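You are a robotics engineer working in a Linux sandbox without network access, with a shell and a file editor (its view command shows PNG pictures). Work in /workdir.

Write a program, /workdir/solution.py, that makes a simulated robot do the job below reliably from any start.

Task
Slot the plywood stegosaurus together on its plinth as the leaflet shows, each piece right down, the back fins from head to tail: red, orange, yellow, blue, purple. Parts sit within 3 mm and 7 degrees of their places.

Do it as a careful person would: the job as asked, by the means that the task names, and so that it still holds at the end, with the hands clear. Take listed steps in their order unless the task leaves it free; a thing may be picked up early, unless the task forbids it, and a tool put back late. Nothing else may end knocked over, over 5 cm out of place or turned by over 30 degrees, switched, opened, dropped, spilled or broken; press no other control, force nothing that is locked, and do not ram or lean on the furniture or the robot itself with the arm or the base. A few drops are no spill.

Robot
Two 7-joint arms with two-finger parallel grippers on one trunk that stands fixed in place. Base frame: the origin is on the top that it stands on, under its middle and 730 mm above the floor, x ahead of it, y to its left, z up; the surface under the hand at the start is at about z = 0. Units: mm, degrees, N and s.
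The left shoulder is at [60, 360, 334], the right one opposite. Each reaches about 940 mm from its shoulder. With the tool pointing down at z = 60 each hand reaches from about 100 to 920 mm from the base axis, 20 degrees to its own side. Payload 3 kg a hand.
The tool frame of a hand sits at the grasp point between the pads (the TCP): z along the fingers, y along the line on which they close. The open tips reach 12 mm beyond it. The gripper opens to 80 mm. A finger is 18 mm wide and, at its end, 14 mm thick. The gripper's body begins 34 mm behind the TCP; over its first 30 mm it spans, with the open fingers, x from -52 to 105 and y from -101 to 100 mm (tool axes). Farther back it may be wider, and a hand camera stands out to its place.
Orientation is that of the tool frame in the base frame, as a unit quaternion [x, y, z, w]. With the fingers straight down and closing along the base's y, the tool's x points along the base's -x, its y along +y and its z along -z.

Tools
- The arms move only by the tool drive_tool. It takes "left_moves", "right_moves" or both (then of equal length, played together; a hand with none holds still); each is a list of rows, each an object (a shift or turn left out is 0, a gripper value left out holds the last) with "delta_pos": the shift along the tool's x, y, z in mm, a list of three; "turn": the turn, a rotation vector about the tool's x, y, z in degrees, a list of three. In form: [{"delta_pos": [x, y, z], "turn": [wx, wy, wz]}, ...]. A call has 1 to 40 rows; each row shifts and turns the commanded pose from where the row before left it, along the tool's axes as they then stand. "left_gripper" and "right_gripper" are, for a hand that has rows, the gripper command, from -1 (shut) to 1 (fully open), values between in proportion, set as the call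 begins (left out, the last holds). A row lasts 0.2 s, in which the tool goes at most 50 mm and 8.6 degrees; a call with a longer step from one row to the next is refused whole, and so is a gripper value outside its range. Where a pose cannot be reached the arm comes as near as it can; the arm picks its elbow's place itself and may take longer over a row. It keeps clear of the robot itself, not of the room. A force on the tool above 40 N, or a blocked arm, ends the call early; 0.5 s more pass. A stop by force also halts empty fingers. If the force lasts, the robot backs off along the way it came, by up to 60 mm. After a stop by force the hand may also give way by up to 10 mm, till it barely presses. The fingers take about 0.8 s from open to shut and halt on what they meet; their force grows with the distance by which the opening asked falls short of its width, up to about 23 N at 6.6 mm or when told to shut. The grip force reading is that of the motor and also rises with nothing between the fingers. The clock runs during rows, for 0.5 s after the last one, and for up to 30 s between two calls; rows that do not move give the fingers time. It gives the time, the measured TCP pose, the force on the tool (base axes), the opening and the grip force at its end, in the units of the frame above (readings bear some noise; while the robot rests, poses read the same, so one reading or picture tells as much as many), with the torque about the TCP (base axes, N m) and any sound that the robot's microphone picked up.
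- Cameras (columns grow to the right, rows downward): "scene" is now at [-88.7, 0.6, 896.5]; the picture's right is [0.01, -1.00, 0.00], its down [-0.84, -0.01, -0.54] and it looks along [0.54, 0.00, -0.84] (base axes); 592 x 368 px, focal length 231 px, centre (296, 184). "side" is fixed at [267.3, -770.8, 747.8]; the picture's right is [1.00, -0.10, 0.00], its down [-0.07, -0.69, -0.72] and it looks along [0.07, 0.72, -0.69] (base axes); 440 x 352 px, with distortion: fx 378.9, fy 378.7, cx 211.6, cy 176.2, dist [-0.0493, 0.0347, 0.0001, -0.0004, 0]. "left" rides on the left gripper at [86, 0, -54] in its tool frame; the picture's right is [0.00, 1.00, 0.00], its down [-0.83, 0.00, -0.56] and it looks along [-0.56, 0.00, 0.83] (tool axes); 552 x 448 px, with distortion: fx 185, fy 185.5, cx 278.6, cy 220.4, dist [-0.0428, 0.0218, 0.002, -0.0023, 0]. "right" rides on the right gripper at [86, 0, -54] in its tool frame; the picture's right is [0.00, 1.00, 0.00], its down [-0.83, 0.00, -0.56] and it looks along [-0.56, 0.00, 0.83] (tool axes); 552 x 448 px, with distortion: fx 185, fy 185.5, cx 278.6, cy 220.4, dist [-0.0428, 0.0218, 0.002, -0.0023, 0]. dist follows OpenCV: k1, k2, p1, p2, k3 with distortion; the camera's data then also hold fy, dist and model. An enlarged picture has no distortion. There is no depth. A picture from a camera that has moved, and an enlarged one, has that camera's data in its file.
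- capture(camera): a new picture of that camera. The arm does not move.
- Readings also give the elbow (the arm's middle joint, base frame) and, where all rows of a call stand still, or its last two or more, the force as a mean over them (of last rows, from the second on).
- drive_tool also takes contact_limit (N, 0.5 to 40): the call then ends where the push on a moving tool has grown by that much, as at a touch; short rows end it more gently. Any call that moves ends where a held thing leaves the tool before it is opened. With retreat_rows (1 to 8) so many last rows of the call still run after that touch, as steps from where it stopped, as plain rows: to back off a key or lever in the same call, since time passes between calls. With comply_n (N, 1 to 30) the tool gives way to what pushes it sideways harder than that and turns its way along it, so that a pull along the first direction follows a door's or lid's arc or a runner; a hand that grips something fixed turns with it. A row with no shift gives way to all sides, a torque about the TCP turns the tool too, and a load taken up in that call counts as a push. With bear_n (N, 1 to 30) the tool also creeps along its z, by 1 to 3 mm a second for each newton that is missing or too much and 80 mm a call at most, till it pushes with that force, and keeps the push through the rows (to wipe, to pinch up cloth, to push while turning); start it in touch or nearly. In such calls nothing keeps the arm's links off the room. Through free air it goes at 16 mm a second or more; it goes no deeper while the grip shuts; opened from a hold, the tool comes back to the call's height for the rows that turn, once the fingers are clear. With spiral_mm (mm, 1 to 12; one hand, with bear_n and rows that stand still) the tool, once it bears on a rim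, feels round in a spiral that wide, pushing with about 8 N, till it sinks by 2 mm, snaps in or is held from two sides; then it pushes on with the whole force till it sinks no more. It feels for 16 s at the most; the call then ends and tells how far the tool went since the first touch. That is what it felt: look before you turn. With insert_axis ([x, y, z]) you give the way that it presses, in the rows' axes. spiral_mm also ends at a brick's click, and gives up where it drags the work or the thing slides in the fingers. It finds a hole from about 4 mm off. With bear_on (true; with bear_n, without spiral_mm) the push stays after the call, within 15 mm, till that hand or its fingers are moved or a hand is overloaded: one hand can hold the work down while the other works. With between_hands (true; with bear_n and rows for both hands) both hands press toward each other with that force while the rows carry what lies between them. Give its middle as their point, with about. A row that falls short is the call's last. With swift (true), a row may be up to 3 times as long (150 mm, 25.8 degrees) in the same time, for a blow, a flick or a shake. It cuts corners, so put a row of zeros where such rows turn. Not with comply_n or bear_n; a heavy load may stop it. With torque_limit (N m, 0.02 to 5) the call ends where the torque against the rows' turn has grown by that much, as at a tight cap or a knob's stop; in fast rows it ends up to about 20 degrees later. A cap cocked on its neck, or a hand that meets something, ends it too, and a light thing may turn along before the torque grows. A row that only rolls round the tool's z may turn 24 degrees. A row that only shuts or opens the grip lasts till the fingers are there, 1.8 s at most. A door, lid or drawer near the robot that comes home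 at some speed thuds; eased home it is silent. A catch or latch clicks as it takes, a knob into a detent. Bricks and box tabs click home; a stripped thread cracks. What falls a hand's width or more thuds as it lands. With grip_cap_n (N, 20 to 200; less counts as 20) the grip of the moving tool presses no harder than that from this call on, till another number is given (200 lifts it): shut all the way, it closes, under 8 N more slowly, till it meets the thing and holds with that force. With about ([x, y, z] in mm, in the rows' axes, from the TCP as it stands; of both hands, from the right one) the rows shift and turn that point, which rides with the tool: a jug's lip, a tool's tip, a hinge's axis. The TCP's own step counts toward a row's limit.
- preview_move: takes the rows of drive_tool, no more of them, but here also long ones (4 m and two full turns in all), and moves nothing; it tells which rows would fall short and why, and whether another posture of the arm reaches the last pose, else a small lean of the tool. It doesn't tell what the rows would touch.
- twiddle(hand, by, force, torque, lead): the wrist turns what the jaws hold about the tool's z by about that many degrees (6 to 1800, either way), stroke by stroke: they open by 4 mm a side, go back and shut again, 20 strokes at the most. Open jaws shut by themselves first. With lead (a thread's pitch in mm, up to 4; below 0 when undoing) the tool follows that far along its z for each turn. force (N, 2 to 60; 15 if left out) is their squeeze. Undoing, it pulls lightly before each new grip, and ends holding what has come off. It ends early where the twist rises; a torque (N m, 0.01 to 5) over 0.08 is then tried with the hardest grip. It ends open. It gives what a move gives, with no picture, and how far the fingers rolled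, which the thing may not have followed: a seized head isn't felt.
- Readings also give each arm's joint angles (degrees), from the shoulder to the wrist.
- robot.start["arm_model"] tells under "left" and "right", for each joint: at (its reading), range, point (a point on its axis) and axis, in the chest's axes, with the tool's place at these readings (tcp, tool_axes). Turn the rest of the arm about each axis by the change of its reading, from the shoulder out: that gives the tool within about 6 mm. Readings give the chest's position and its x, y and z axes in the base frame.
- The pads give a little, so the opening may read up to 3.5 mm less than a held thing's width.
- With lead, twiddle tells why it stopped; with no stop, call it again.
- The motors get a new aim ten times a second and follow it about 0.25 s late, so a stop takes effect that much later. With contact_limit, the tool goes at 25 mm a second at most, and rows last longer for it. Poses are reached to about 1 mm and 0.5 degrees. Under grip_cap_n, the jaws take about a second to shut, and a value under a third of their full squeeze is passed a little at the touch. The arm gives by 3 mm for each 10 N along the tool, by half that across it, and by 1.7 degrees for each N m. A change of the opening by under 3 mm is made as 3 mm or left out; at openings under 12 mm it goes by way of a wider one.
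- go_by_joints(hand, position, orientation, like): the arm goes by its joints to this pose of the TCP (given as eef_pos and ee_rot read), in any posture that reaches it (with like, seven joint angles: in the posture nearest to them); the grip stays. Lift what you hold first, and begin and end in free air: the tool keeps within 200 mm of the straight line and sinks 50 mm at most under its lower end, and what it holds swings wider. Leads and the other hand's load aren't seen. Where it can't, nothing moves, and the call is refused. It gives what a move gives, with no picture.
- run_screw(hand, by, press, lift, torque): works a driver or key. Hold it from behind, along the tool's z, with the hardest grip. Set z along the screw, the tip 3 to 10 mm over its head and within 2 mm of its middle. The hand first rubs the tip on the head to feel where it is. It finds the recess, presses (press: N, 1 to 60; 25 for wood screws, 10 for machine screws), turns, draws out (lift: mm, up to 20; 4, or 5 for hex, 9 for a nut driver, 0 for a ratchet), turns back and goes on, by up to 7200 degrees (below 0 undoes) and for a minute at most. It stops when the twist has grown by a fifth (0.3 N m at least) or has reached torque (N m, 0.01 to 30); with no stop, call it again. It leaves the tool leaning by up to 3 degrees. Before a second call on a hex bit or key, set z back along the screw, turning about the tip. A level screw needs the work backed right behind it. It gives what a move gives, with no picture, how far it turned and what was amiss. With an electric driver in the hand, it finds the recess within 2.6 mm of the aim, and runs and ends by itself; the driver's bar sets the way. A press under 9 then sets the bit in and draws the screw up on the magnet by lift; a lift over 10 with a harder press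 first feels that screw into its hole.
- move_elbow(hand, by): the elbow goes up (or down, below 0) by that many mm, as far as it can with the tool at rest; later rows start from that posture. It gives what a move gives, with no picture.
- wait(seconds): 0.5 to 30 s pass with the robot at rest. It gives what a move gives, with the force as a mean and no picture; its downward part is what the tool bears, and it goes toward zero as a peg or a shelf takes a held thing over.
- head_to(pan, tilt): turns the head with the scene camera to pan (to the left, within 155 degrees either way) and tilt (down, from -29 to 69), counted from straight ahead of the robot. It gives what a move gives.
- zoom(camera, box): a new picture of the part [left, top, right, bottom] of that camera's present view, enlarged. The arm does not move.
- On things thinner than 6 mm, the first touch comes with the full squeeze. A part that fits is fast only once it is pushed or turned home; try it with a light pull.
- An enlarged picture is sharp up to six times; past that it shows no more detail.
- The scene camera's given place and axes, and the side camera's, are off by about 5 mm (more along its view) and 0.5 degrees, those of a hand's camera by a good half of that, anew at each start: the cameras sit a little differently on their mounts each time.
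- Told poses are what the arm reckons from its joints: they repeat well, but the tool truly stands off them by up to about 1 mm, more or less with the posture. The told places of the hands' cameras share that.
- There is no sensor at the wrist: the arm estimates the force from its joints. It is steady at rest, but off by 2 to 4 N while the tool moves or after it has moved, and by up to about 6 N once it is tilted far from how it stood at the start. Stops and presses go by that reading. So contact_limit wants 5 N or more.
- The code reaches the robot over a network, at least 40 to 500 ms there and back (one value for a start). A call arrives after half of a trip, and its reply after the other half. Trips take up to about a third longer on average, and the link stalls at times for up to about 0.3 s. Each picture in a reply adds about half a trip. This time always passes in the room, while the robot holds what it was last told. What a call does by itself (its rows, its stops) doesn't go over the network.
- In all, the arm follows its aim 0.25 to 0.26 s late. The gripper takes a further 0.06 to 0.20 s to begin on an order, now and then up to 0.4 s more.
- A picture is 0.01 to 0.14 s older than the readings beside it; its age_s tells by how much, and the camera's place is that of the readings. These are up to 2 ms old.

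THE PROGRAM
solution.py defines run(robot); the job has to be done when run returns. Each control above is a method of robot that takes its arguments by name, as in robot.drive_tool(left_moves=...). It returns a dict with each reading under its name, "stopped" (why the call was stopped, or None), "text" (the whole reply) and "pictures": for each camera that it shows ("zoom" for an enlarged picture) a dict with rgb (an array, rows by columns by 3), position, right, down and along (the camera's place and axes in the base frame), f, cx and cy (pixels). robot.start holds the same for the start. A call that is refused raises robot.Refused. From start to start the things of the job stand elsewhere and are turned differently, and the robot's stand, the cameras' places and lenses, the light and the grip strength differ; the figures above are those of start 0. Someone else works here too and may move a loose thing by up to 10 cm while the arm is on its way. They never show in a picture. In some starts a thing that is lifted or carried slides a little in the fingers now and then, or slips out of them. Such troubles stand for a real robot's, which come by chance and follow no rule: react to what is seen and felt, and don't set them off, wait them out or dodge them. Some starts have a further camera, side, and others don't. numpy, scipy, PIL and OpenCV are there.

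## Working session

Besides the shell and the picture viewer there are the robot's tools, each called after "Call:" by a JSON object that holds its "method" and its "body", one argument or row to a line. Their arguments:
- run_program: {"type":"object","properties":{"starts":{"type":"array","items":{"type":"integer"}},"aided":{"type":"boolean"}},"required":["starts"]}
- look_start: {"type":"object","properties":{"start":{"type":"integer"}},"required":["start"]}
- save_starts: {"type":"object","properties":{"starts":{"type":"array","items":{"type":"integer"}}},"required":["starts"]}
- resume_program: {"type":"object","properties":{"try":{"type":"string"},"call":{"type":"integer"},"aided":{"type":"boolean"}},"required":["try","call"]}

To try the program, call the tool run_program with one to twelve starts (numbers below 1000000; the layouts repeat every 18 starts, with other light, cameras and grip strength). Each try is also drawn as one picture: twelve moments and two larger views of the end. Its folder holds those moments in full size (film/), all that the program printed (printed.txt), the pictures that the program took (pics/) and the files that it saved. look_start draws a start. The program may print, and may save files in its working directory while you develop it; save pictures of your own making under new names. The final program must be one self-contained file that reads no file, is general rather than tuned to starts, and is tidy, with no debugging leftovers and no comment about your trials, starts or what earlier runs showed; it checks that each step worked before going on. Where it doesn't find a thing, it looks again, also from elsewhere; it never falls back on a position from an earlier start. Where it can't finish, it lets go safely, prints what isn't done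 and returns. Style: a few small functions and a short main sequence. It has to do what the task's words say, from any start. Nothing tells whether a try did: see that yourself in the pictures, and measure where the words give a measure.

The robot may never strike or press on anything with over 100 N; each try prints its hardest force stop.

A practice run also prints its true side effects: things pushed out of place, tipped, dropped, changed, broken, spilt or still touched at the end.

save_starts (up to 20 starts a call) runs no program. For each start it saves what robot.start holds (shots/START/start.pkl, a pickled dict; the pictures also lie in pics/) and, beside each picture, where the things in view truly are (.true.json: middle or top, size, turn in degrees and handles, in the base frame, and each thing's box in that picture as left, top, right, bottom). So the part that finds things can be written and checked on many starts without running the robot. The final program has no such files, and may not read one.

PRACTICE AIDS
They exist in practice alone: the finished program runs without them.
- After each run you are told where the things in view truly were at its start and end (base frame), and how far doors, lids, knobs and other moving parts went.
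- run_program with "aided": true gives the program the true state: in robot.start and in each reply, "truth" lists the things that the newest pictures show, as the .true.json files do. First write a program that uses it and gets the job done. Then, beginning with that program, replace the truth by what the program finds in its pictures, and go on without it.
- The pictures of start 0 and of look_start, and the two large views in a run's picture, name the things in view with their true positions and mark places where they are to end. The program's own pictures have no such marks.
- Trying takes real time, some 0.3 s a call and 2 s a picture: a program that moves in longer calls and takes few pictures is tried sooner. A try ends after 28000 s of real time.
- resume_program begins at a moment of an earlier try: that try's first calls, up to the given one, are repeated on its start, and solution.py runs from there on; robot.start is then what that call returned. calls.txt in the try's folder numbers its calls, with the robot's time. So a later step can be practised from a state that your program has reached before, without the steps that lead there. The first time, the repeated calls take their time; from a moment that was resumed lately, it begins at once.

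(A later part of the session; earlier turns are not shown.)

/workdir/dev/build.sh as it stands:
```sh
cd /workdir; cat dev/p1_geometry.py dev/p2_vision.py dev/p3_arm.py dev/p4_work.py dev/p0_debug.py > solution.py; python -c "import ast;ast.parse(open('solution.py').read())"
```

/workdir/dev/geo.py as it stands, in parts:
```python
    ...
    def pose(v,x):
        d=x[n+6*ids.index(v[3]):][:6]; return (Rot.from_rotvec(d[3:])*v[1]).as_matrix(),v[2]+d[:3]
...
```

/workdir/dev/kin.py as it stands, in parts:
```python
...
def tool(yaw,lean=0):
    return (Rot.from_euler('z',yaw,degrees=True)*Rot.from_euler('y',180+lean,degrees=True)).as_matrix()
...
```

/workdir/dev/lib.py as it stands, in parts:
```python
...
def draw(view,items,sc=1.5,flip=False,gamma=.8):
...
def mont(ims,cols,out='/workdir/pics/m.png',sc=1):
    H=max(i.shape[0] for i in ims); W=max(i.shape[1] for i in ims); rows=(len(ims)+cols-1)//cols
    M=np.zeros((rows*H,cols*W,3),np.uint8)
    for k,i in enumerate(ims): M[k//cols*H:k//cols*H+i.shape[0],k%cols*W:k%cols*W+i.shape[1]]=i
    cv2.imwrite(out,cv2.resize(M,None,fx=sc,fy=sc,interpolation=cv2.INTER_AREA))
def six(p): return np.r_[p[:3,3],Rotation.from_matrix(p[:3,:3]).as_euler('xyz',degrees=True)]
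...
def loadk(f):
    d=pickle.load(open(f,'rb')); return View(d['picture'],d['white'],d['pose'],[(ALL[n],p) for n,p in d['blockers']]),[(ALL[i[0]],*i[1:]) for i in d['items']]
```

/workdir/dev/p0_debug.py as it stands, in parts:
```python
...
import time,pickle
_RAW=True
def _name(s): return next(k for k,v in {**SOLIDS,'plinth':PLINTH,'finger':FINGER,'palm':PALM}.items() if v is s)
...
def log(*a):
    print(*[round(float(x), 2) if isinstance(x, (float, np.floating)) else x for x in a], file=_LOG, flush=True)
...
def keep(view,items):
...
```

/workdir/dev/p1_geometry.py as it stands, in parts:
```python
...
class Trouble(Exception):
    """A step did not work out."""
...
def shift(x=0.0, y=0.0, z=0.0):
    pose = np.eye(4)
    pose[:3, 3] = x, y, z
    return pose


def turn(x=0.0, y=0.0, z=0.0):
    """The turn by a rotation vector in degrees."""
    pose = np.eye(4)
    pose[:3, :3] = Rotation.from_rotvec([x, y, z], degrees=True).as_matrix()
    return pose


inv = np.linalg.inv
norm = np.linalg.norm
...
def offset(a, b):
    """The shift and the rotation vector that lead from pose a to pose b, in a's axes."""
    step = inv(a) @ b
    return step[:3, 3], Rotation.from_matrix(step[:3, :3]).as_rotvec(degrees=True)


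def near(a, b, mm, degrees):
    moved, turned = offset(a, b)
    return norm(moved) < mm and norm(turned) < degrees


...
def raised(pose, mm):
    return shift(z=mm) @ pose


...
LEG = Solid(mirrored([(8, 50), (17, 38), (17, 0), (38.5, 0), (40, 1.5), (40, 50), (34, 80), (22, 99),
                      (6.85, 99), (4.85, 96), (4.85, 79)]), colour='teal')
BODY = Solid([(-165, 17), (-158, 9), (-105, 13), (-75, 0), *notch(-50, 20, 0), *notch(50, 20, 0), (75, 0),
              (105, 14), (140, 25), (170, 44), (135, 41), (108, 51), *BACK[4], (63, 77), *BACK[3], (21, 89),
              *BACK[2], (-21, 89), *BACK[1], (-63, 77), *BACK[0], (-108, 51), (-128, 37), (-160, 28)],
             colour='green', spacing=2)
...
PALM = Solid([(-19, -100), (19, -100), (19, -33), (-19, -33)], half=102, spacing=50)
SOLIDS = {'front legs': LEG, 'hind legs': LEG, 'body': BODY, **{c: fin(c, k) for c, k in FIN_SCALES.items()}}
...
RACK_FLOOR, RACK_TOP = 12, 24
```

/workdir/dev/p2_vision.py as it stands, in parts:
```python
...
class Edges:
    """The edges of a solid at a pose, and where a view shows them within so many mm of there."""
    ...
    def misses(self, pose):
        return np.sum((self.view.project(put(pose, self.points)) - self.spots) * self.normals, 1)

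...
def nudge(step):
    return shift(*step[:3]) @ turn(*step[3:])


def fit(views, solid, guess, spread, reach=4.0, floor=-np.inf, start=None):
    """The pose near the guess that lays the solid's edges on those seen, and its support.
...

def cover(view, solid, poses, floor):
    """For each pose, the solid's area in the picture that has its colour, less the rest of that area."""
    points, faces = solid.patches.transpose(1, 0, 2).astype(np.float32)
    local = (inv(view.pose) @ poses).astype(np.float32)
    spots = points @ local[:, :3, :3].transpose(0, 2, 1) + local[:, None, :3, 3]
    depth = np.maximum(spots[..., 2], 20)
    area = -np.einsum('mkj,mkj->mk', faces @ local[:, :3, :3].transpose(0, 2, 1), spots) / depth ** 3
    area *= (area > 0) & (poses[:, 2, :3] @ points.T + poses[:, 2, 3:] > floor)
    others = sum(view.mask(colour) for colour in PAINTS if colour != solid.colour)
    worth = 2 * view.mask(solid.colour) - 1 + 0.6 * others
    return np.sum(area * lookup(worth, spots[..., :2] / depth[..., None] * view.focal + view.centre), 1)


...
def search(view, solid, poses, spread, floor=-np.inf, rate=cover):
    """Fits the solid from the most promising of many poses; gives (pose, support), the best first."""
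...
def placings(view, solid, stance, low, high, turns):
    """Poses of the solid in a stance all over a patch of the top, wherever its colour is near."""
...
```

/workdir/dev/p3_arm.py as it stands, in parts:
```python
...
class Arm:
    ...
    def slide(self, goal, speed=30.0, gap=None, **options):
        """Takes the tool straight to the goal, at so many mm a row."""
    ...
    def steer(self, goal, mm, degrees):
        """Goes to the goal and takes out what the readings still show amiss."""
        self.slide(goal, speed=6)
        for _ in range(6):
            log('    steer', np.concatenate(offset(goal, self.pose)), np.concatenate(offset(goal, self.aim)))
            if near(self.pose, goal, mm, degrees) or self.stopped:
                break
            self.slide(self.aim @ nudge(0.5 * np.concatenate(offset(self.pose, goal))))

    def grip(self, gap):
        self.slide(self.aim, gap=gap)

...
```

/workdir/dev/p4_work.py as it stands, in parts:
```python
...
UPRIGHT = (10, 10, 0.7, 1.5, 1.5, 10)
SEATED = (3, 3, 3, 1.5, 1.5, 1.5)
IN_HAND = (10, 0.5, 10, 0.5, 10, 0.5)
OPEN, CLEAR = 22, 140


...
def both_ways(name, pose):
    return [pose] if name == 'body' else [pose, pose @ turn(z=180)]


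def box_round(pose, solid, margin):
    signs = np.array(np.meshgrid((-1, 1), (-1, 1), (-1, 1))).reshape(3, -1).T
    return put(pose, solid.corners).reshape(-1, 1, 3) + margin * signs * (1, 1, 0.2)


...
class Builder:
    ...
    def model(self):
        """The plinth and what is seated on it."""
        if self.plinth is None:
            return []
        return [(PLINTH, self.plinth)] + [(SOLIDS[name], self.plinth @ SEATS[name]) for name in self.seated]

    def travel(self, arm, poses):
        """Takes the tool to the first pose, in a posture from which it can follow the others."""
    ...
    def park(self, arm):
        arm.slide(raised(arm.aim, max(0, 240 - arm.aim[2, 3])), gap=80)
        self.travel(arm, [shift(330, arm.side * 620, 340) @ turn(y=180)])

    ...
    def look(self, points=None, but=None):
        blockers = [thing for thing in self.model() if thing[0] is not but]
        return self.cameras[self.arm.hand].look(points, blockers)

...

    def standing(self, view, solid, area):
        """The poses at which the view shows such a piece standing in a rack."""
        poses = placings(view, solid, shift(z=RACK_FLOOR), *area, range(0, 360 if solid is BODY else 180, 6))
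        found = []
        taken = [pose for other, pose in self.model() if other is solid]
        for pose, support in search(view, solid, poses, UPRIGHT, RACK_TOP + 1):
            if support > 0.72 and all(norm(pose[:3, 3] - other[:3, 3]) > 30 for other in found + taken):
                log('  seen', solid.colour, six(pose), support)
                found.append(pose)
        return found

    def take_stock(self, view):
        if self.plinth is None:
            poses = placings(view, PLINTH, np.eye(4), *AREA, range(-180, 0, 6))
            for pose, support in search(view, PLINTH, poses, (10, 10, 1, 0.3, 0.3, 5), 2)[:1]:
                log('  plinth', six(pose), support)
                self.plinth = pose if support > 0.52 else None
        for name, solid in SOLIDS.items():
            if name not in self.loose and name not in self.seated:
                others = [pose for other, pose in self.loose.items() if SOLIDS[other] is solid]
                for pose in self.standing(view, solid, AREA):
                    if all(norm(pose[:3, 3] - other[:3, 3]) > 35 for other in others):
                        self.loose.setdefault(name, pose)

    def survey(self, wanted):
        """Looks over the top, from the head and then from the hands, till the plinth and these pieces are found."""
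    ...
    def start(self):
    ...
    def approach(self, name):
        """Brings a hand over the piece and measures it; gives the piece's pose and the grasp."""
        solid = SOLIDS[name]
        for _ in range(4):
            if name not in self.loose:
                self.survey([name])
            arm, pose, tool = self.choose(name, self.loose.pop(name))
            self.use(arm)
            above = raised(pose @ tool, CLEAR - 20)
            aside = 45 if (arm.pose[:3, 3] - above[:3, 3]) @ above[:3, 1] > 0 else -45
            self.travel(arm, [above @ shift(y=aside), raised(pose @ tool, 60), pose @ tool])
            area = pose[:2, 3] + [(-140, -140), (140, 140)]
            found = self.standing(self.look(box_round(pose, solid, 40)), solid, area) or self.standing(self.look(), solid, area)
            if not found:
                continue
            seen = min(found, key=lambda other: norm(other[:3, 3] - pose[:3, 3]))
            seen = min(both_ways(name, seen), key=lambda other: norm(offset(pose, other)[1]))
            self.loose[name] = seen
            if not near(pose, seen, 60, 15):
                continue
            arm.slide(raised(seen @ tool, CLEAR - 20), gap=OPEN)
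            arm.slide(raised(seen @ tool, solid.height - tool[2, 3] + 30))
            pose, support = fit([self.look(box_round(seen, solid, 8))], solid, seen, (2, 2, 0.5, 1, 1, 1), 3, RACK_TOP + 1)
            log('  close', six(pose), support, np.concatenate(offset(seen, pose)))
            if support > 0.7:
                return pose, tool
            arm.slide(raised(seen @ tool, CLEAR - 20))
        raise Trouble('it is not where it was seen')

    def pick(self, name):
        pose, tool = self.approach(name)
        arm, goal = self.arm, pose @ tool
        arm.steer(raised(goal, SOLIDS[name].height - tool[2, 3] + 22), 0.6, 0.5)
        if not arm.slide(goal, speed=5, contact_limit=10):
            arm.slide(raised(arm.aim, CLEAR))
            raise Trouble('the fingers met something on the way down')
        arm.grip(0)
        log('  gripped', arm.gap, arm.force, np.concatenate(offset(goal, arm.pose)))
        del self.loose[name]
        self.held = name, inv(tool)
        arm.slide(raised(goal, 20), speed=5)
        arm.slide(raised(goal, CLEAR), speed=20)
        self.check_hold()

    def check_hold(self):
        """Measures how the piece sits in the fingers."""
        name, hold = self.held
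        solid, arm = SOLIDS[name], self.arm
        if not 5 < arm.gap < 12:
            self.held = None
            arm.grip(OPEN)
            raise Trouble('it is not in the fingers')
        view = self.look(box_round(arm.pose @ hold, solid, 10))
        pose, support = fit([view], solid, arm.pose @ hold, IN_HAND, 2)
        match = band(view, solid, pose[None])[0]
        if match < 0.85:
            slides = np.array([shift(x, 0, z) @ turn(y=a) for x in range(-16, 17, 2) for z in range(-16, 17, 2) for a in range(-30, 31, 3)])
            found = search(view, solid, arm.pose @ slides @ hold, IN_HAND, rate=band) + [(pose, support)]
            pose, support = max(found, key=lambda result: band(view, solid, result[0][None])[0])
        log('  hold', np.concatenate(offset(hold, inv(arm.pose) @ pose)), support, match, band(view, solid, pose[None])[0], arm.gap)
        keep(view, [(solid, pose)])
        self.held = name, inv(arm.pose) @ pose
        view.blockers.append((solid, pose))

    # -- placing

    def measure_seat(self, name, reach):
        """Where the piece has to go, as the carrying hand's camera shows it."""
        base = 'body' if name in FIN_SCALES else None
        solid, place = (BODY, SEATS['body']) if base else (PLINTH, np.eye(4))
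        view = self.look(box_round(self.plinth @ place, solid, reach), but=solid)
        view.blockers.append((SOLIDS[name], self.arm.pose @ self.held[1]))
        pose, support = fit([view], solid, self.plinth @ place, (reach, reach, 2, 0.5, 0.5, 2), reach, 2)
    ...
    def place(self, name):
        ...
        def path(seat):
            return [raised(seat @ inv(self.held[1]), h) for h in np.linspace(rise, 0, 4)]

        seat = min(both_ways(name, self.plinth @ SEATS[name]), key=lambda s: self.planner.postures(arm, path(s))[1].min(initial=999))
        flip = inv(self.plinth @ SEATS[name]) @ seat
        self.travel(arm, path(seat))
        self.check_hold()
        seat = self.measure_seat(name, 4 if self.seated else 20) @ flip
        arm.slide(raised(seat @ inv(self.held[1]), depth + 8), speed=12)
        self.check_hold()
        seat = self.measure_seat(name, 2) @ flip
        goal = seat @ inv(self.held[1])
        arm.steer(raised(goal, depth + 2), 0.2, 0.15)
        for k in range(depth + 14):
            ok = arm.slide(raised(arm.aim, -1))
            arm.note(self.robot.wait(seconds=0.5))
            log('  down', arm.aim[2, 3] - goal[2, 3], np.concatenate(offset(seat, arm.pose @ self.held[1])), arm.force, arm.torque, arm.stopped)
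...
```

View /workdir/pics/m.png

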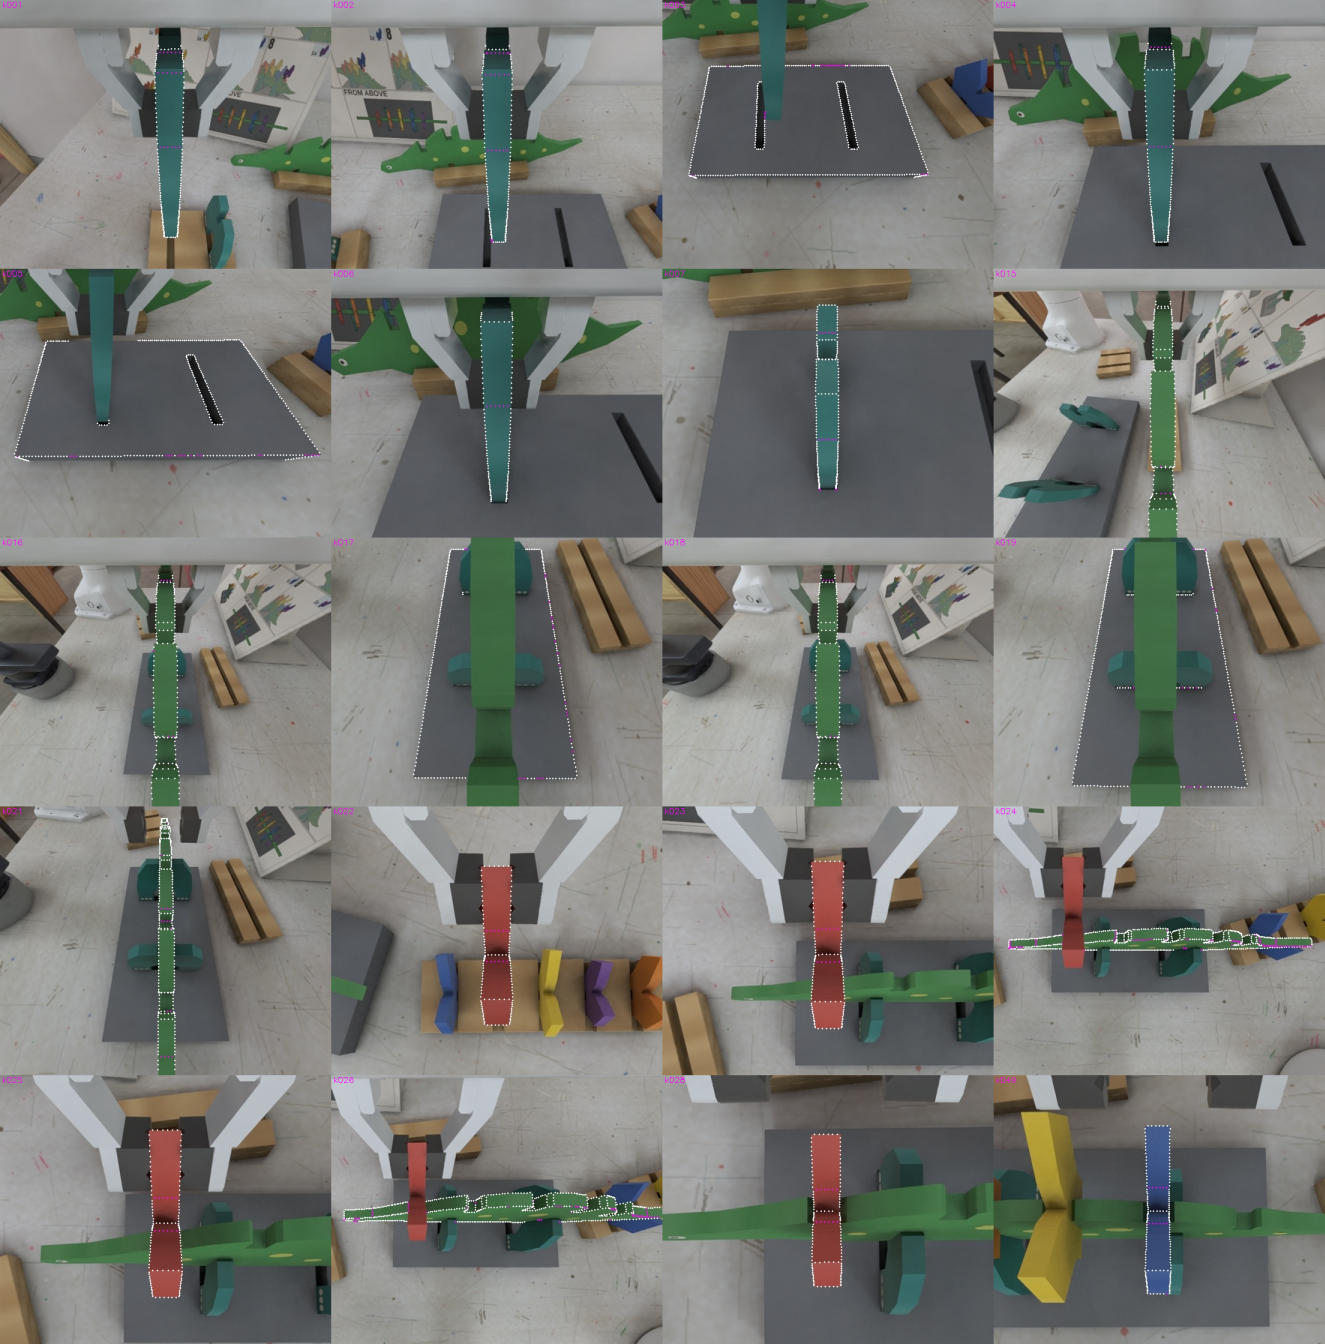

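```bash
cd /workdir && cat dev/t_k.py; grep -e hold -e '(k' runs/009_start0/log.txt | head -40; cat > dev/t_hold.py <<'EOF'
exec(open('/workdir/dev/lib.py').read())
import glob
IN_HAND = (10, 0.5, 10, 0.5, 10, 0.5)
ims=[]
for f in sorted(glob.glob('/workdir/runs/009_start0/k*.pkl')):
    view,items=loadk(f); solid,pose=items[0][:2]
    if solid is not LEG: continue
    palm=[p for s,p in view.blockers if s is PALM][0]
    res=[]
    for d in ([0,0,0,0,0,0],[1.5,0,0,0,0,0],[-1.5,0,0,0,0,0],[0,0,1.5,0,0,0],[0,0,-1.5,0,0,0],[0,0,0,0,1.5,0],[0,0,0,0,-1.5,0]):
        p,s=fit([view],solid,pose@nudge(d),IN_HAND,2)
        e=Edges(view,solid,p,.5)
        res.append(np.r_[six(inv(palm)@p)[[0,2]],np.concatenate(offset(pose,p))[4],s,(e.weights*(abs(e.misses(p))<1)).sum()])
    print(f[-8:]); print(np.array(res).T)
    ims.append(draw(view,[(solid,pose)],2,True))
mont(ims[:3],3)
EOF
python dev/t_hold.py
```

```text
exec(open('dev/lib.py').read())
ims=[]
for k in (1,2,4,6):
    v,it=loadk(f'runs/009_start0/k{k:03d}.pkl'); S,p=it[0]
    e=Edges(v,S,p,.7); m=e.misses(p); cross=abs(e.points[:,1])<4.4
    print(k,'scale',v.focal)
    for key in sorted({(round(x,1),round(z,1)) for x,y,z in e.points[cross]}):
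        g=cross&(abs(e.points[:,0]-key[0])<.1)&(abs(e.points[:,2]-key[1])<.1); print('   ',key,'miss',m[g].mean().round(2),'w',e.weights[g].mean().round(2),e.outer[g][0],e.normals[g][0].round())
    print('    rims',[ (z,m[~cross&(abs(e.points[:,2]-z)<8)].mean().round(2)) for z in (8,24,40,56,72,88)])
    ims.append(draw(v,[],3,True)[:,620:1040]);ims.append(draw(v,it,3,True)[:,620:1040])
mont(ims[:4],4,sc=.9)
  hold [ 0.28 -0.02  0.25 -0.03 -0.36 -0.12] 1.0 0.65 0.65 9.0
      (k1)
  hold [ 0.4   0.07 -0.63  0.03 -0.79  0.06] 1.0 0.66 0.67 9.0
      (k2)
      (k3)
  hold [-0.52  0.01  0.68  0.    0.8   0.01] 1.0 0.65 0.65 9.0
      (k4)
      (k5)
  hold [ 0.04 -0.04  0.02 -0.01 -0.04 -0.03] 1.0 0.65 0.65 9.0
      (k6)
  hold [-1.53 -0.04 -0.22 -0.06  1.1   0.07] 0.29 0.63 0.64 9.0
      (k7)
  hold [-0.42  0.13  1.05  0.13  0.16 -0.08] 1.0 0.65 0.66 9.0
      (k8)
  hold [-6.49 -0.36  1.57 -0.27  5.41  0.  ] 1.0 0.59 0.63 9.0
      (k9)
  hold [-0.51  0.12  0.79  0.15  0.66 -0.13] 1.0 0.63 0.63 9.0
      (k10)
  hold [ 6.86 -0.06 -0.9  -0.03 -6.08 -0.03] 0.29 0.55 0.67 9.0
      (k11)
  hold [ 4.03  0.19  2.18  0.13 -2.89  0.01] 1.0 0.61 0.61 9.0
      (k12)
  hold [ 8.36 -0.04  0.95 -0.06 -6.73  0.06] 1.0 0.6 0.6 9.0
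      (k13)
  hold [-7.01 -0.18 -2.1  -0.18  4.88  0.17] 0.28 0.59 0.59 9.0
      (k14)
  hold [ 3.71  0.26  3.21  0.26 -2.48 -0.16] 1.0 0.62 0.62 9.0
      (k15)
k001.pkl
[[ -0.28  -0.28  -0.28  -0.28  -0.7   -0.28  -0.28]
 [ 71.75  71.75  71.74  71.74  72.42  71.75  71.75]
 [ -0.    -0.    -0.    -0.    -0.7    0.    -0.  ]
 [  1.     1.     1.     1.     1.     1.     1.  ]
 [116.2  116.29 116.19 116.29 110.97 116.3  116.2 ]]
k002.pkl
[[ -0.22  -0.22  -0.67  -0.22  -0.67  -0.22  -0.67]
 [ 71.74  71.74  72.38  71.74  72.38  71.74  72.37]
 [  0.82   0.82   0.02   0.82   0.02   0.82   0.01]
 [  1.     1.     1.     1.     1.     1.     1.  ]
 [108.73 108.72 104.17 108.72 103.81 108.71 104.21]]
k004.pkl
[[ -0.15  -0.15  -0.15  -0.15  -0.62  -0.15  -0.15]
 [ 71.72  71.72  71.72  71.72  72.39  71.72  71.71]
 [  0.02   0.02   0.02   0.01  -0.78   0.02   0.  ]
 [  1.     1.     1.     1.     1.     1.     1.  ]
 [107.48 107.47 107.51 107.45 101.7  107.51 107.46]]
k006.pkl
[[ -0.19  -0.19  -0.19  -0.19  -0.67  -0.2   -0.19]
 [ 71.68  71.68  71.68  71.68  72.38  71.68  71.68]
 [  0.     0.     0.    -0.    -0.77   0.     0.  ]
 [  1.     1.     1.     1.     1.     1.     1.  ]
 [108.91 108.87 108.97 108.87 103.58 108.96 108.89]]
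k007.pkl
[[ -0.08  -0.08  -0.08  -0.08  -0.51  -0.08  -0.08]
 [ 71.33  71.33  71.33  71.33  71.98  71.33  71.33]
 [ -1.08  -1.08  -1.08  -1.08  -1.78  -1.09  -1.08]
 [  1.     1.     1.     1.     1.     1.     1.  ]
 [107.04 107.06 107.02 107.05 100.85 107.03 106.98]]
k008.pkl
[[  1.71   1.71   1.69   1.7    1.7    1.7    1.69]
 [ 70.88  70.88  70.88  70.88  70.88  70.88  70.88]
 [  0.01   0.01  -0.     0.01   0.01   0.01  -0.  ]
 [  1.     1.     1.     1.     1.     1.     1.  ]
 [107.93 107.9  108.   107.97 107.96 107.99 107.54]]
k009.pkl
[[  8.21   8.2    8.2    8.43   8.2    8.43   8.2 ]
 [ 69.19  69.19  69.19  68.81  69.2   68.82  69.19]
 [  0.     0.    -0.     0.36   0.     0.36  -0.  ]
 [  1.     1.     1.     1.     1.     1.     1.  ]
 [105.87 105.88 105.87 100.11 105.88 100.09 105.87]]
k010.pkl
[[  8.3    8.3    8.3    8.29   8.3    8.3    8.3 ]
 [ 68.89  68.89  68.89  68.91  68.89  68.91  68.89]
 [ -0.52  -0.52  -0.52  -0.51  -0.52  -0.51  -0.52]
 [  1.     1.     0.99   1.     1.     1.     1.  ]
 [102.64 102.65 102.66 103.3  102.67 103.29 102.66]]
k011.pkl
[[ 1.87 -3.31  1.88 -3.31 -3.12 -3.31  1.88]
 [70.07 68.05 70.07 68.05 69.95 68.05 70.07]
 [-0.02 -3.76 -0.02 -3.76 -4.32 -3.75 -0.02]
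 [ 0.29  1.    0.29  1.    0.28  1.    0.29]
 [81.09 90.89 81.09 90.88 72.07 90.89 80.62]]
k012.pkl
[[ -2.15  -2.15  -2.14  -2.14  -2.14  -2.14  -2.15]
 [ 67.96  67.96  67.96  67.96  67.96  67.96  67.96]
 [ -0.    -0.     0.01   0.     0.01   0.     0.  ]
 [  1.     1.     1.     1.     1.     1.     1.  ]
 [100.74 100.72 101.08 101.08 100.77 100.72 101.08]]
k013.pkl
[[-10.47 -10.47 -10.47 -10.47 -10.47 -10.47 -10.48]
 [ 66.72  66.72  66.73  66.71  66.73  66.74  66.73]
 [ -0.    -0.01   0.    -0.01   0.     0.    -0.01]
 [  1.     1.     1.     1.     1.     1.     1.  ]
 [ 96.11  96.13  96.12  96.07  96.11  96.12  96.06]]
k014.pkl
[[ -4.08 -10.4   -4.07 -10.4  -11.52 -10.4  -11.52]
 [ 69.9   66.49  69.9   66.49  68.18  66.49  68.18]
 [ -0.05  -4.83  -0.05  -4.83  -6.39  -4.83  -6.4 ]
 [  0.28   1.     0.28   1.     0.93   1.     0.92]
 [ 76.61 101.12  76.38 101.13  87.02 101.13  87.  ]]
k015.pkl
[[-7.36 -7.36 -7.36 -7.36 -7.36 -7.36 -7.36]
 [66.4  66.4  66.4  66.4  66.4  66.4  66.4 ]
 [-0.01 -0.01 -0.01 -0.01 -0.01 -0.01 -0.01]
 [ 1.    1.    1.    1.    1.    1.    1.  ]
 [93.95 93.94 93.95 93.92 93.97 93.95 93.95]]
```

View /workdir/pics/m.png

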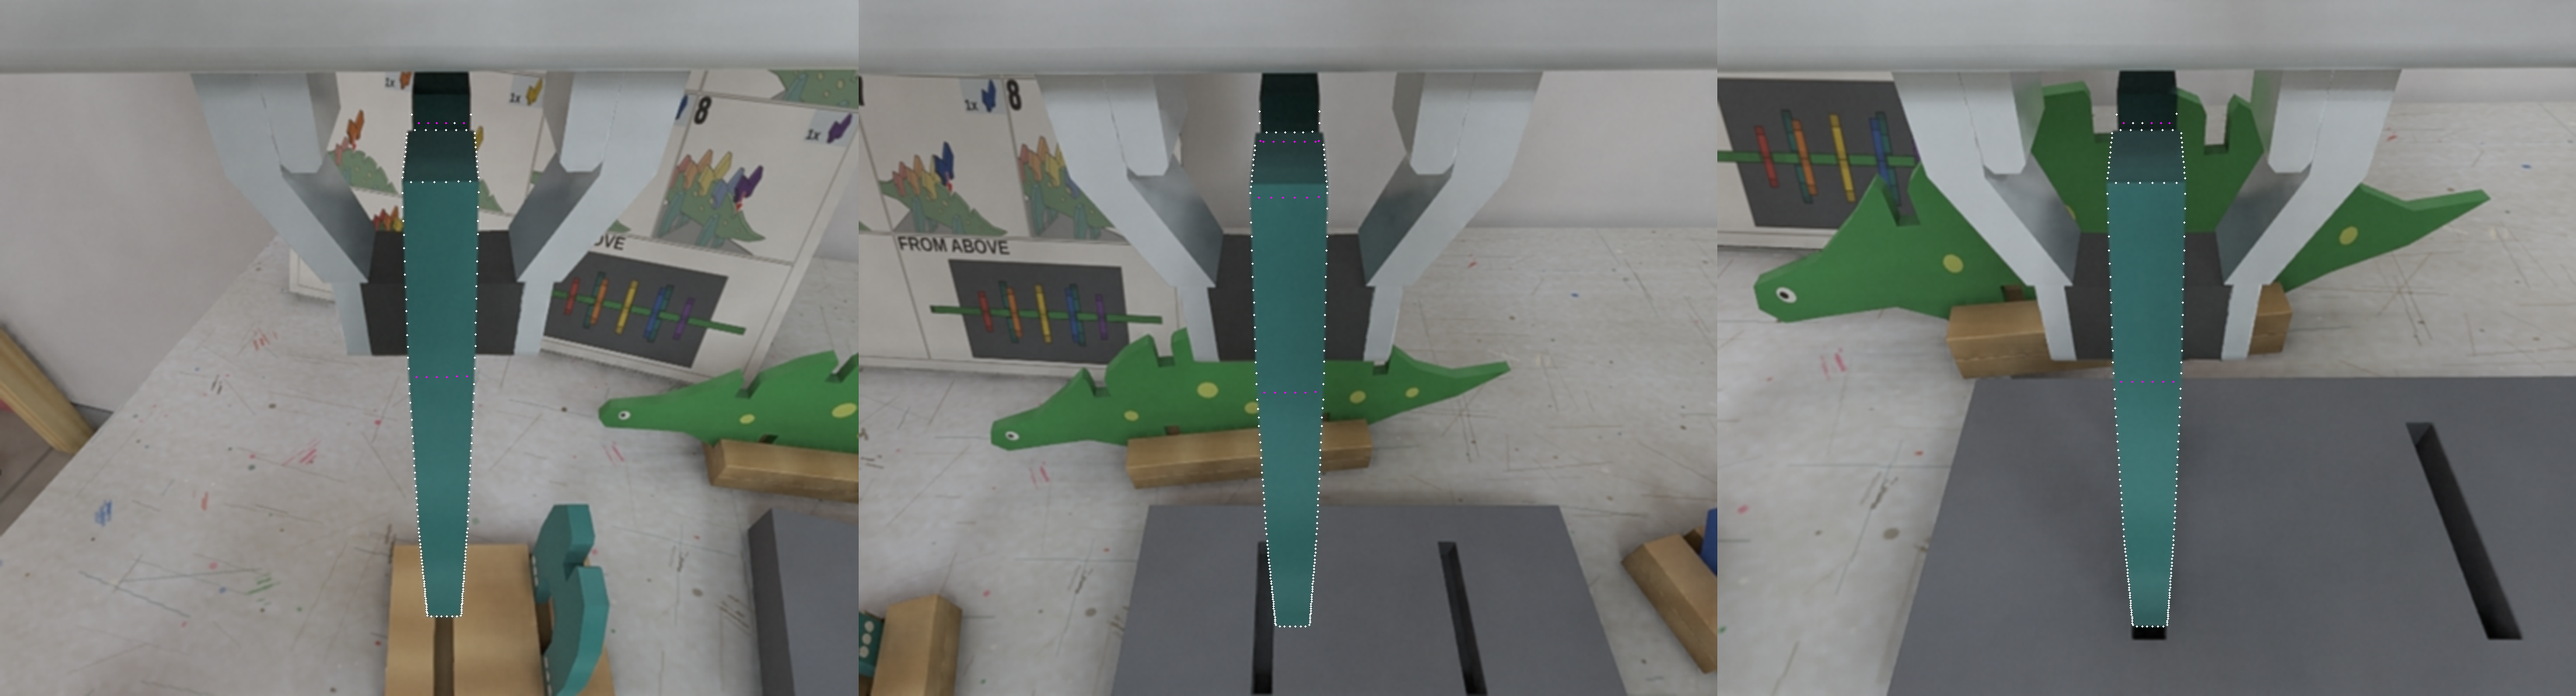

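```bash
cd /workdir && grep -n -e steer -e down -e hold runs/008_start0/log.txt | sed -n 1,75p | cut -c1-150
```

```text
23:    steer [ 0.02 -0.18 -0.57  0.11 -0.02 -0.14] [ 0.  0.  0.  0. -0. -0.]
24:    steer [ 0.01 -0.18 -0.37  0.11 -0.02 -0.14] [-0.01  0.09  0.29 -0.05  0.01  0.07]
26:  hold [ 1.1  -0.01 -0.3  -0.02 -0.84 -0.12] 1.0 0.64 0.66 9.0
29:  hold [ 0.17  0.06  0.03  0.02 -0.3   0.03] 0.97 0.66 0.69 9.0
33:  hold [-0.45 -0.03  0.69 -0.01  0.69 -0.03] 0.99 0.64 0.65 9.0
37:    steer [ 0.56  0.33 -0.55 -0.07  0.05  0.16] [-0. -0.  0.  0.  0. -0.]
38:    steer [-0.24  0.33 -0.26 -0.07  0.05  0.16] [-0.28 -0.16  0.27  0.04 -0.03 -0.08]
39:    steer [-0.44 -0.57 -0.26 -0.19  0.05 -0.3 ] [-0.17 -0.33  0.4   0.07 -0.05 -0.16]
40:    steer [-0.24 -0.57 -0.06 -0.07  0.05 -0.3 ] [ 0.05 -0.04  0.53  0.16 -0.08 -0.01]
41:    steer [-0.24 -0.47  0.04 -0.07  0.05  0.16] [ 0.17  0.25  0.56  0.2  -0.1   0.14]
42:    steer [ 0.26  0.13  0.65 -0.07  0.05  0.16] [ 0.29  0.48  0.54  0.24 -0.13  0.06]
43:  down 15.78 [-0.22  0.42 15.85  0.07  0.05 -0.16] [ 0.   0.4 -1. ] [ 0.05 -0.07 -0.02] None
44:  down 14.78 [-0.32  0.42 14.85  0.07  0.05 -0.16] [ 0.   0.  -0.9] [ 0.02 -0.1   0.07] None
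45:  down 13.78 [-0.42  0.32 13.65  0.07  0.05 -0.16] [-0.3  0.4 -0.7] [ 0.05 -0.17  0.02] None
46:  down 12.78 [-0.42  0.52 13.15  0.07  0.05 -0.16] [-0.3  0.6 -0.8] [ 0.09 -0.16 -0.01] None
47:  down 11.78 [-0.42  0.42 11.85  0.07  0.05 -0.16] [-0.4  0.4 -0.6] [ 0.05 -0.1  -0.04] None
48:  down 10.78 [-0.52  0.32 10.75  0.07  0.05 -0.16] [-0.6  0.7 -0.5] [ 0.07 -0.13  0.07] None
49:  down 9.78 [-0.52  0.62  9.95  0.07  0.05 -0.16] [-0.4  0.9 -0.7] [ 0.11 -0.03  0.09] None
50:  down 8.78 [-0.42  0.52  8.95  0.07  0.05 -0.16] [-0.2  1.1 -0.9] [-0.05 -0.08  0.02] None
51:  down 7.78 [-0.52  0.52  7.65  0.07  0.05 -0.16] [-0.1  1.1 -0.8] [-0.11 -0.03 -0.02] None
52:  down 6.78 [-0.52  0.42  6.75  0.07  0.05 -0.16] [ 0.1  0.9 -0.8] [0.   0.   0.08] None
53:  down 5.78 [-0.52  0.42  5.85  0.07  0.05 -0.16] [-0.2  0.6 -1. ] [0.03 0.   0.03] None
54:  down 4.78 [-0.52  0.32  4.65  0.07  0.05 -0.16] [ 0.1  0.6 -0.4] [-0.02 -0.09  0.  ] None
55:  down 3.78 [-0.42  0.42  3.95  0.07  0.05 -0.16] [-0.2  0.6 -0.5] [-0.07  0.    0.07] None
56:  down 2.78 [-0.52  0.52  2.75  0.07  0.05 -0.16] [ 0.   0.8 -0.5] [0.05 0.02 0.18] None
57:  down 1.78 [-0.72  0.52  1.85  0.07  0.05 -0.16] [ 0.3  0.8 -0.2] [-0.08  0.01  0.05] None
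58:  down 0.78 [-0.54  0.39  1.66 -0.27 -0.18 -0.05] [-0.2  0.8  2.6] [-0.06 -0.02 -0.02] None
59:  down -0.22 [-0.44  0.39  1.66 -0.27 -0.18 -0.05] [-0.5  0.7  3.3] [-0.08 -0.04 -0.02] None
60:  down -1.22 [-0.34  0.59  1.66 -0.27 -0.18 -0.05] [-1.1  0.4  5.3] [-0.07 -0.12 -0.02] None
61:  down -2.22 [ 0.01  0.43  1.66 -0.16 -0.29 -0.05] [-0.8  1.3  7.2] [ 0.01 -0.19  0.06] None
62:  down -3.22 [ 0.51  0.69  1.36 -0.27 -0.29 -0.05] [-1.8 -0.7 11. ] [-0.14  0.1   0.05] None
63:  down -4.22 [ 0.51  0.63  1.26 -0.16 -0.29 -0.05] [-2.2 -0.2 13.1] [-0.09  0.13  0.02] None
64:  down -5.22 [ 0.61  0.63  1.16 -0.16 -0.29 -0.05] [-3.4 -0.6 14.9] [-0.13 -0.26 -0.04] None
65:  down -6.22 [ 0.61  0.73  1.16 -0.16 -0.29 -0.05] [-3.8 -1.1 18.1] [-0.12  0.02  0.03] None
66:  down -7.22 [ 0.75  0.83  1.06 -0.16 -0.41 -0.05] [-1.5 -1.9 20.2] [-0.17  0.    0.05] None
67:  down -8.22 [ 0.75  0.93  1.06 -0.16 -0.41 -0.05] [-2.1 -2.7 22.9] [-0.2  -0.06  0.03] None
68:  down -9.22 [ 0.4   0.83 -1.24 -0.16 -0.29 -0.05] [-1.5 -1.8 19.4] [-0.1  -0.32  0.02] None
69:  down -10.22 [ 0.4   0.63 -2.54 -0.16 -0.29 -0.05] [-0.8 -1.6 20.2] [-0.12  0.1   0.09] None
70:  down -11.22 [ 0.4   0.63 -2.64 -0.16 -0.29 -0.05] [-1.2 -1.5 20.6] [-0.11  0.06  0.09] None
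71:  down -12.22 [ 0.4   0.73 -2.74 -0.16 -0.29 -0.05] [-1.8 -2.  23.1] [-0.16 -0.1   0.04] None
72:  hold [-0.31 -0.19  4.39 -0.18  0.05  0.09] 1.0 0.54 0.58 9.0
80:    steer [-0.31 -0.12  0.08 -0.04 -0.01 -0.18] [ 0.  0.  0. -0. -0.  0.]
82:  hold [ 0.78 -0.03 -0.41 -0.03 -0.82 -0.14] 1.0 0.69 0.7 9.0
85:  hold [ 0.13  0.03 -0.02  0.01 -0.15  0.04] 1.0 0.69 0.72 9.0
89:  hold [-0.14  0.03  0.08  0.02  0.03  0.02] 1.0 0.62 0.65 9.0
93:    steer [-0.42 -0.33  0.01 -0.25  0.07 -0.02] [ 0. -0.  0.  0.  0.  0.]
94:    steer [-0.42 -0.33  0.11  0.32  0.07 -0.02] [ 0.21  0.16 -0.01  0.13 -0.04  0.01]
95:    steer [ 0.09  0.17 -0.28  0.21  0.07 -0.02] [ 0.42  0.33 -0.06 -0.03 -0.07  0.02]
96:    steer [ 0.09  0.17 -0.18 -0.37 -0.04 -0.02] [ 0.37  0.24  0.08 -0.14 -0.11  0.03]
97:    steer [ 0.38  0.07  0.13  0.32  0.07 -0.02] [ 0.33  0.15  0.16  0.05 -0.09  0.04]
98:    steer [ 0.28  0.17  0.02  0.32 -0.04 -0.02] [ 0.14  0.12  0.1  -0.11 -0.12  0.05]
99:  down 15.91 [-0.2   0.38 16.88  0.25 -0.04  0.02] [ 0.3  0.3 -1.2] [ 0.02 -0.04  0.04] None
100:  down 14.91 [ 0.2   0.18 15.58  0.25 -0.04  0.02] [ 0.5  0.5 -0.8] [ 0.04 -0.05  0.04] None
101:  down 13.91 [ 0.09  0.18 14.38  0.25 -0.04  0.02] [ 0.4  0.7 -0.9] [ 0.05 -0.08  0.  ] None
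102:  down 12.91 [ 0.09  0.28 13.28  0.25 -0.04  0.02] [ 0.   0.5 -0.8] [-0.02 -0.14  0.01] None
103:  down 11.91 [ 0.29 -0.01 12.18  0.25 -0.04  0.02] [-0.1  0.6 -1. ] [ 0.02 -0.11  0.09] None
104:  down 10.91 [ 0.29  0.19 11.18  0.25 -0.04  0.02] [-0.1  0.7 -1.2] [-0.02 -0.14  0.09] None
105:  down 9.91 [ 0.19 -0.01  9.78  0.25 -0.04  0.02] [-0.2  0.8 -0.8] [-0.06 -0.11  0.04] None
106:  down 8.91 [ 0.19 -0.01  9.78  0.25 -0.04  0.02] [-0.2  0.8 -0.7] [-0.06 -0.1   0.05] None
107:  down 7.91 [ 0.08  0.39  8.78  0.25 -0.04  0.02] [-0.7  0.8 -0.5] [ 0.07 -0.23  0.12] None
108:  down 6.91 [ 0.08  0.23  7.68  0.37 -0.04  0.02] [-0.7  0.3 -0.6] [ 0.05 -0.16  0.11] None
109:  down 5.91 [-0.02  0.09  6.38  0.25 -0.04  0.02] [-0.6  0.5 -0.9] [ 0.   -0.13  0.01] None
110:  down 4.91 [-0.02  0.09  5.28  0.25 -0.04  0.02] [-0.2  0.7 -0.9] [ 0.05 -0.04  0.03] None
111:  down 3.91 [-0.02 -0.01  4.28  0.25 -0.04  0.02] [-0.4  0.2 -1.4] [0.05 0.04 0.01] None
112:  down 2.91 [ 0.08 -0.31  2.98  0.25 -0.04  0.02] [-0.1  0.1 -1.4] [ 0.06 -0.02 -0.04] None
113:  down 1.91 [ 0.27  0.09  1.88  0.25 -0.04  0.02] [-0.2  0.2 -1.3] [ 0.03 -0.05 -0.05] None
114:  down 0.91 [ 0.37  0.19  1.48  0.25 -0.04  0.02] [-0.1  0.3 -0.5] [-0.02 -0.12 -0.01] None
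115:  down -0.09 [ 0.52  0.29  1.38  0.25 -0.16 -0.1 ] [-1.   0.1  2.3] [-0.07 -0.12 -0.05] None
116:  down -1.09 [ 0.56  0.39  1.28  0.25 -0.27 -0.1 ] [-1.7 -0.2  5.2] [-0.14 -0.17 -0.03] None
117:  down -2.09 [ 0.51  0.59  1.18  0.25 -0.39 -0.1 ] [-3.6 -1.   8.7] [-0.13 -0.2  -0.05] None
118:  down -3.09 [ 0.31  0.69  0.98  0.25 -0.39 -0.1 ] [-4.4 -2.  11.7] [-0.18 -0.21 -0.01] None
119:  down -4.09 [ 0.3   0.79  0.98  0.25 -0.39  0.02] [-4.5 -3.  15.4] [-0.21 -0.13  0.02] None
120:  down -5.09 [ 0.16  0.69  0.98  0.25 -0.27  0.02] [-5.1 -1.  17.7] [-0.23  0.08  0.01] None
121:  down -6.09 [ 0.16  1.09  1.08  0.25 -0.27  0.02] [-5.6 -3.9 21.4] [-0.26  0.    0.02] None
122:  down -7.09 [ 0.26  1.09  0.98  0.25 -0.27  0.02] [-5.5 -3.9 21.1] [-0.26  0.    0.03] None
```

```bash
cd /workdir && cat runs/008_start0/printed.txt | head -60; cat shots/0/pics/000_scene.true.json | head -c 1500
```

```text
Traceback (most recent call last):
  File "solution.py", line 870, in run
    builder.pick(name)
    ~~~~~~~~~~~~^^^^^^
  File "solution.py", line 776, in pick
    pose, tool = self.approach(name)
                 ~~~~~~~~~~~~~^^^^^^
  File "solution.py", line 773, in approach
    raise Trouble('it is not where it was seen')
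<run_path>.Trouble: it is not where it was seen
{"time_s": 0.0, "things": [{"name": "leg piece", "centre": [231.0, 245.0, 62.0], "size": [80.0, 9.0, 99.0], "yaw": 16.0, "tilt": 0, "foot_top_z": [12.0, 111.0], "box": [231, 221, 241, 246]}, {"name": "leg piece", "centre": [246.0, 191.0, 62.0], "size": [80.0, 9.0, 99.0], "yaw": 16.0, "tilt": 0, "foot_top_z": [12.0, 111.0], "box": [246, 217, 256, 243]}, {"name": "stegosaurus body", "centre": [426.0, 14.0, 57.0], "size": [335.0, 9.0, 90.0], "yaw": -83.0, "tilt": 0, "foot_top_z": [12.0, 102.0], "box": [259, 183, 336, 198]}, {"name": "red back fin", "centre": [321.0, -295.0, 38.0], "size": [53.0, 9.0, 51.0], "yaw": 17.0, "tilt": 0, "foot_top_z": [12.0, 63.0], "box": [369, 207, 378, 221]}, {"name": "orange back fin", "centre": [359.0, -421.0, 42.0], "size": [65.0, 9.0, 60.0], "yaw": 17.0, "tilt": 0, "foot_top_z": [12.0, 72.0], "box": [397, 198, 409, 213]}, {"name": "yellow back fin", "centre": [333.0, -337.0, 46.0], "size": [76.0, 9.0, 68.0], "yaw": 17.0, "tilt": 0, "foot_top_z": [12.0, 80.0], "box": [378, 201, 390, 219]}, {"name": "blue back fin", "centre": [308.0, -252.0, 44.0], "size": [71.0, 9.0, 64.0], "yaw": 17.0, "tilt": 0, "foot_top_z": [12.0, 76.0], "box": [359, 208, 369, 225]}, {"name": "purple back fin", "centre": [346.0, -379.0, 40.0], "size": [58.0, 9.0, 55.0], "yaw": 17.0, "tilt": 0, "foot_top_z": [12.0, 67.0], "box": [388, 201, 399, 216]}, {"name": "stegosaurus leaflet", "centre": [597.0, 265.0, 133.0], "size": [420.0, 193.0, 265.0], "yaw": -94.0, "tilt": 0, "foot_t
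```

```bash
cd /workdir && cp dev/p4_work.py dev/p4_v1.py && python - <<'EOF'
import re
s=open('dev/p2_vision.py').read()
s=s.replace('''def cover(view, solid, poses, floor):''','''def agreement(view, solid, pose):
    """How much of the solid's edges the view shows just where they should be."""
    edges = Edges(view, solid, pose, 0.5)
    return np.sum(edges.weights * (abs(edges.misses(pose)) < 1))


def cover(view, solid, poses, floor):''')
open('dev/p2_vision.py','w').write(s)

s=open('dev/p3_arm.py').read()
s=s.replace('''        for _ in range(6):
            log('    steer', np.concatenate(offset(goal, self.pose)), np.concatenate(offset(goal, self.aim)))
''','''        for _ in range(4):
''')
open('dev/p3_arm.py','w').write(s)

s=open('dev/p4_work.py').read()
a=s.index('    def standing('); b=s.index('    def take_stock')
s=s[:a]+'''    def standing(self, view, solid, area):
        """The poses at which the view shows such a piece standing in a rack."""
        poses = placings(view, solid, shift(z=RACK_FLOOR), *area, range(0, 360 if solid is BODY else 180, 6))
        taken, found = [pose for other, pose in self.model() if other is solid], []
        for _ in range(2 if solid is LEG else 1):
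            for other in taken + found:
                poses = poses[norm(poses[:, :2, 3] - other[:2, 3], axis=1) > 30]
            fits = search(view, solid, poses, UPRIGHT, RACK_TOP + 1)[:1]
            if solid is BODY:
                fits += [fit([view], solid, pose @ turn(z=180), UPRIGHT, 10, RACK_TOP + 1) for pose, _ in fits]
            pose, support = max(fits, key=lambda result: result[1], default=(None, 0))
            if support > 0.72 and all(norm(pose[:2, 3] - other[:2, 3]) > 30 for other in taken + found):
                log('  seen', solid.colour, six(pose), support)
                found.append(pose)
        return found

'''+s[b:]
a=s.index('            above = raised(pose @ tool, CLEAR - 20)'); b=s.index('    def pick(')
s=s[:a]+'''            above = raised(pose @ tool, CLEAR - 20)
            aside = (70 if solid is BODY else 40) * np.sign((arm.pose[:3, 3] - above[:3, 3]) @ above[:3, 1])
            self.travel(arm, [above @ shift(y=aside), raised(pose @ tool, 60), pose @ tool])
            area = pose[:2, 3] + [(-140, -140), (140, 140)]
            found = self.standing(self.look(box_round(pose, solid, 40)), solid, area) or self.standing(self.look(), solid, area)
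            if not found:
                continue
            seen = min(found, key=lambda other: norm(other[:3, 3] - pose[:3, 3]))
            seen = min(both_ways(name, seen), key=lambda other: norm(offset(pose, other)[1]))
            self.loose[name] = seen
            if not near(pose, seen, 60, 15):
                continue
            arm.slide(raised(seen @ tool, CLEAR - 20))
            arm.slide(raised(seen @ tool, max(solid.height, 68) - tool[2, 3] + 30))
            view = self.look(box_round(seen, solid, 8))
            pose, support = fit([view], solid, seen, (2, 2, 0.5, 1, 1, 1), 3, RACK_TOP + 1)
            log('  close', six(pose), support, np.concatenate(offset(seen, pose)))
            keep(view, [(solid, pose, RACK_TOP + 1)])
            if support > 0.7:
                return pose, tool
            arm.slide(raised(seen @ tool, CLEAR - 20))
        raise Trouble('it is not where it was seen')

'''+s[b:]
s=s.replace('''        arm.steer(raised(goal, SOLIDS[name].height - tool[2, 3] + 22), 0.6, 0.5)
''','''        arm.slide(raised(goal, arm.aim[2, 3] - goal[2, 3]), gap=OPEN)
        arm.steer(raised(goal, SOLIDS[name].height - tool[2, 3] + 22), 0.6, 0.5)
''')
a=s.index("        view = self.look(box_round(arm.pose @ hold, solid, 10))"); b=s.index('    # -- placing')
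s=s[:a]+'''        view = self.look(box_round(arm.pose @ hold, solid, 10))

        def best(fits):
            return max(fits, key=lambda result: agreement(view, solid, result[0]))

        pose, support = best([fit([view], solid, arm.pose @ hold, IN_HAND, 2),
                              *search(view, solid, arm.pose @ SLIDES @ hold, IN_HAND, rate=band)])
        pose, support = best(fit([view], solid, pose @ shift(x, 0, z), IN_HAND, 2)
                             for x, z in ((0, 0), (1.5, 0), (-1.5, 0), (0, 1.5), (0, -1.5)))
        log('  hold', np.concatenate(offset(hold, inv(arm.pose) @ pose)), support, agreement(view, solid, pose), arm.gap)
        keep(view, [(solid, pose)])
        self.held = name, inv(arm.pose) @ pose

'''+s[b:]
s=s.replace('''OPEN, CLEAR = 22, 140
''','''SLIDES = np.array([shift(x, 0, z) @ turn(y=a) for x in range(-16, 17, 2) for z in range(-16, 17, 2)
                   for a in range(-30, 31, 3)])
OPEN, CLEAR = 22, 140
''')
a=s.index("        arm.slide(raised(seat @ inv(self.held[1]), depth + 8), speed=12)")
s=s[:a]+'''        for aside in (0, 0, 0.4, -0.4, 0.8, -0.8, 0, 1.2, -1.2):
            arm.slide(raised(seat @ inv(self.held[1]), depth + 8), speed=12)
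            self.check_hold()
            seat = self.measure_seat(name, 2) @ flip
            goal = seat @ shift(y=aside) @ inv(self.held[1])
            arm.steer(raised(goal, depth + 2), 0.35, 0.3)
            log('  over', np.concatenate(offset(seat, arm.pose @ self.held[1])))
            arm.slide(raised(arm.aim, -depth - 6), speed=1, contact_limit=5)
            log('  down', np.concatenate(offset(seat, arm.pose @ self.held[1])), arm.force, arm.stopped)
            if arm.pose[2, 3] - goal[2, 3] < 3.5:
                break
            arm.slide(raised(arm.aim, goal[2, 3] + depth + 4 - arm.aim[2, 3]), speed=4)
        else:
            raise Trouble('it does not go into its slot')
        arm.grip(OPEN)
        self.held = None
        arm.slide(raised(arm.aim, 30), speed=6)
        arm.slide(raised(arm.aim, rise - 30))
        arm.grip(80)
        solid = SOLIDS[name]
        view = self.look(box_round(seat, solid, 10))
        pose, support = fit([view], solid, seat, SEATED, 3)
        log('  seated', np.concatenate(offset(seat, pose)), support)
        keep(view, [(solid, pose)])
        self.seated.append(name)


def run(robot):
    builder = Builder(robot)
    builder.start()
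    builder.survey(list(SOLIDS))
    try:
        for name in SOLIDS:
            builder.pick(name)
            builder.place(name)
    except Trouble as trouble:
        print(name, trouble)
        log('TROUBLE', name, trouble)
        builder.scene.look()
        builder.look()
    builder.park(builder.arm)
'''
open('dev/p4_work.py','w').write(s)
EOF
sed -i 's/_RAW=True/_RAW=False/' dev/p0_debug.py; sh dev/build.sh; df -h /workdir | tail -1; du -sh runs/008_start0
```

```text
/dev/vda        252G  1.8G   80G   3% /
34M	runs/008_start0
```

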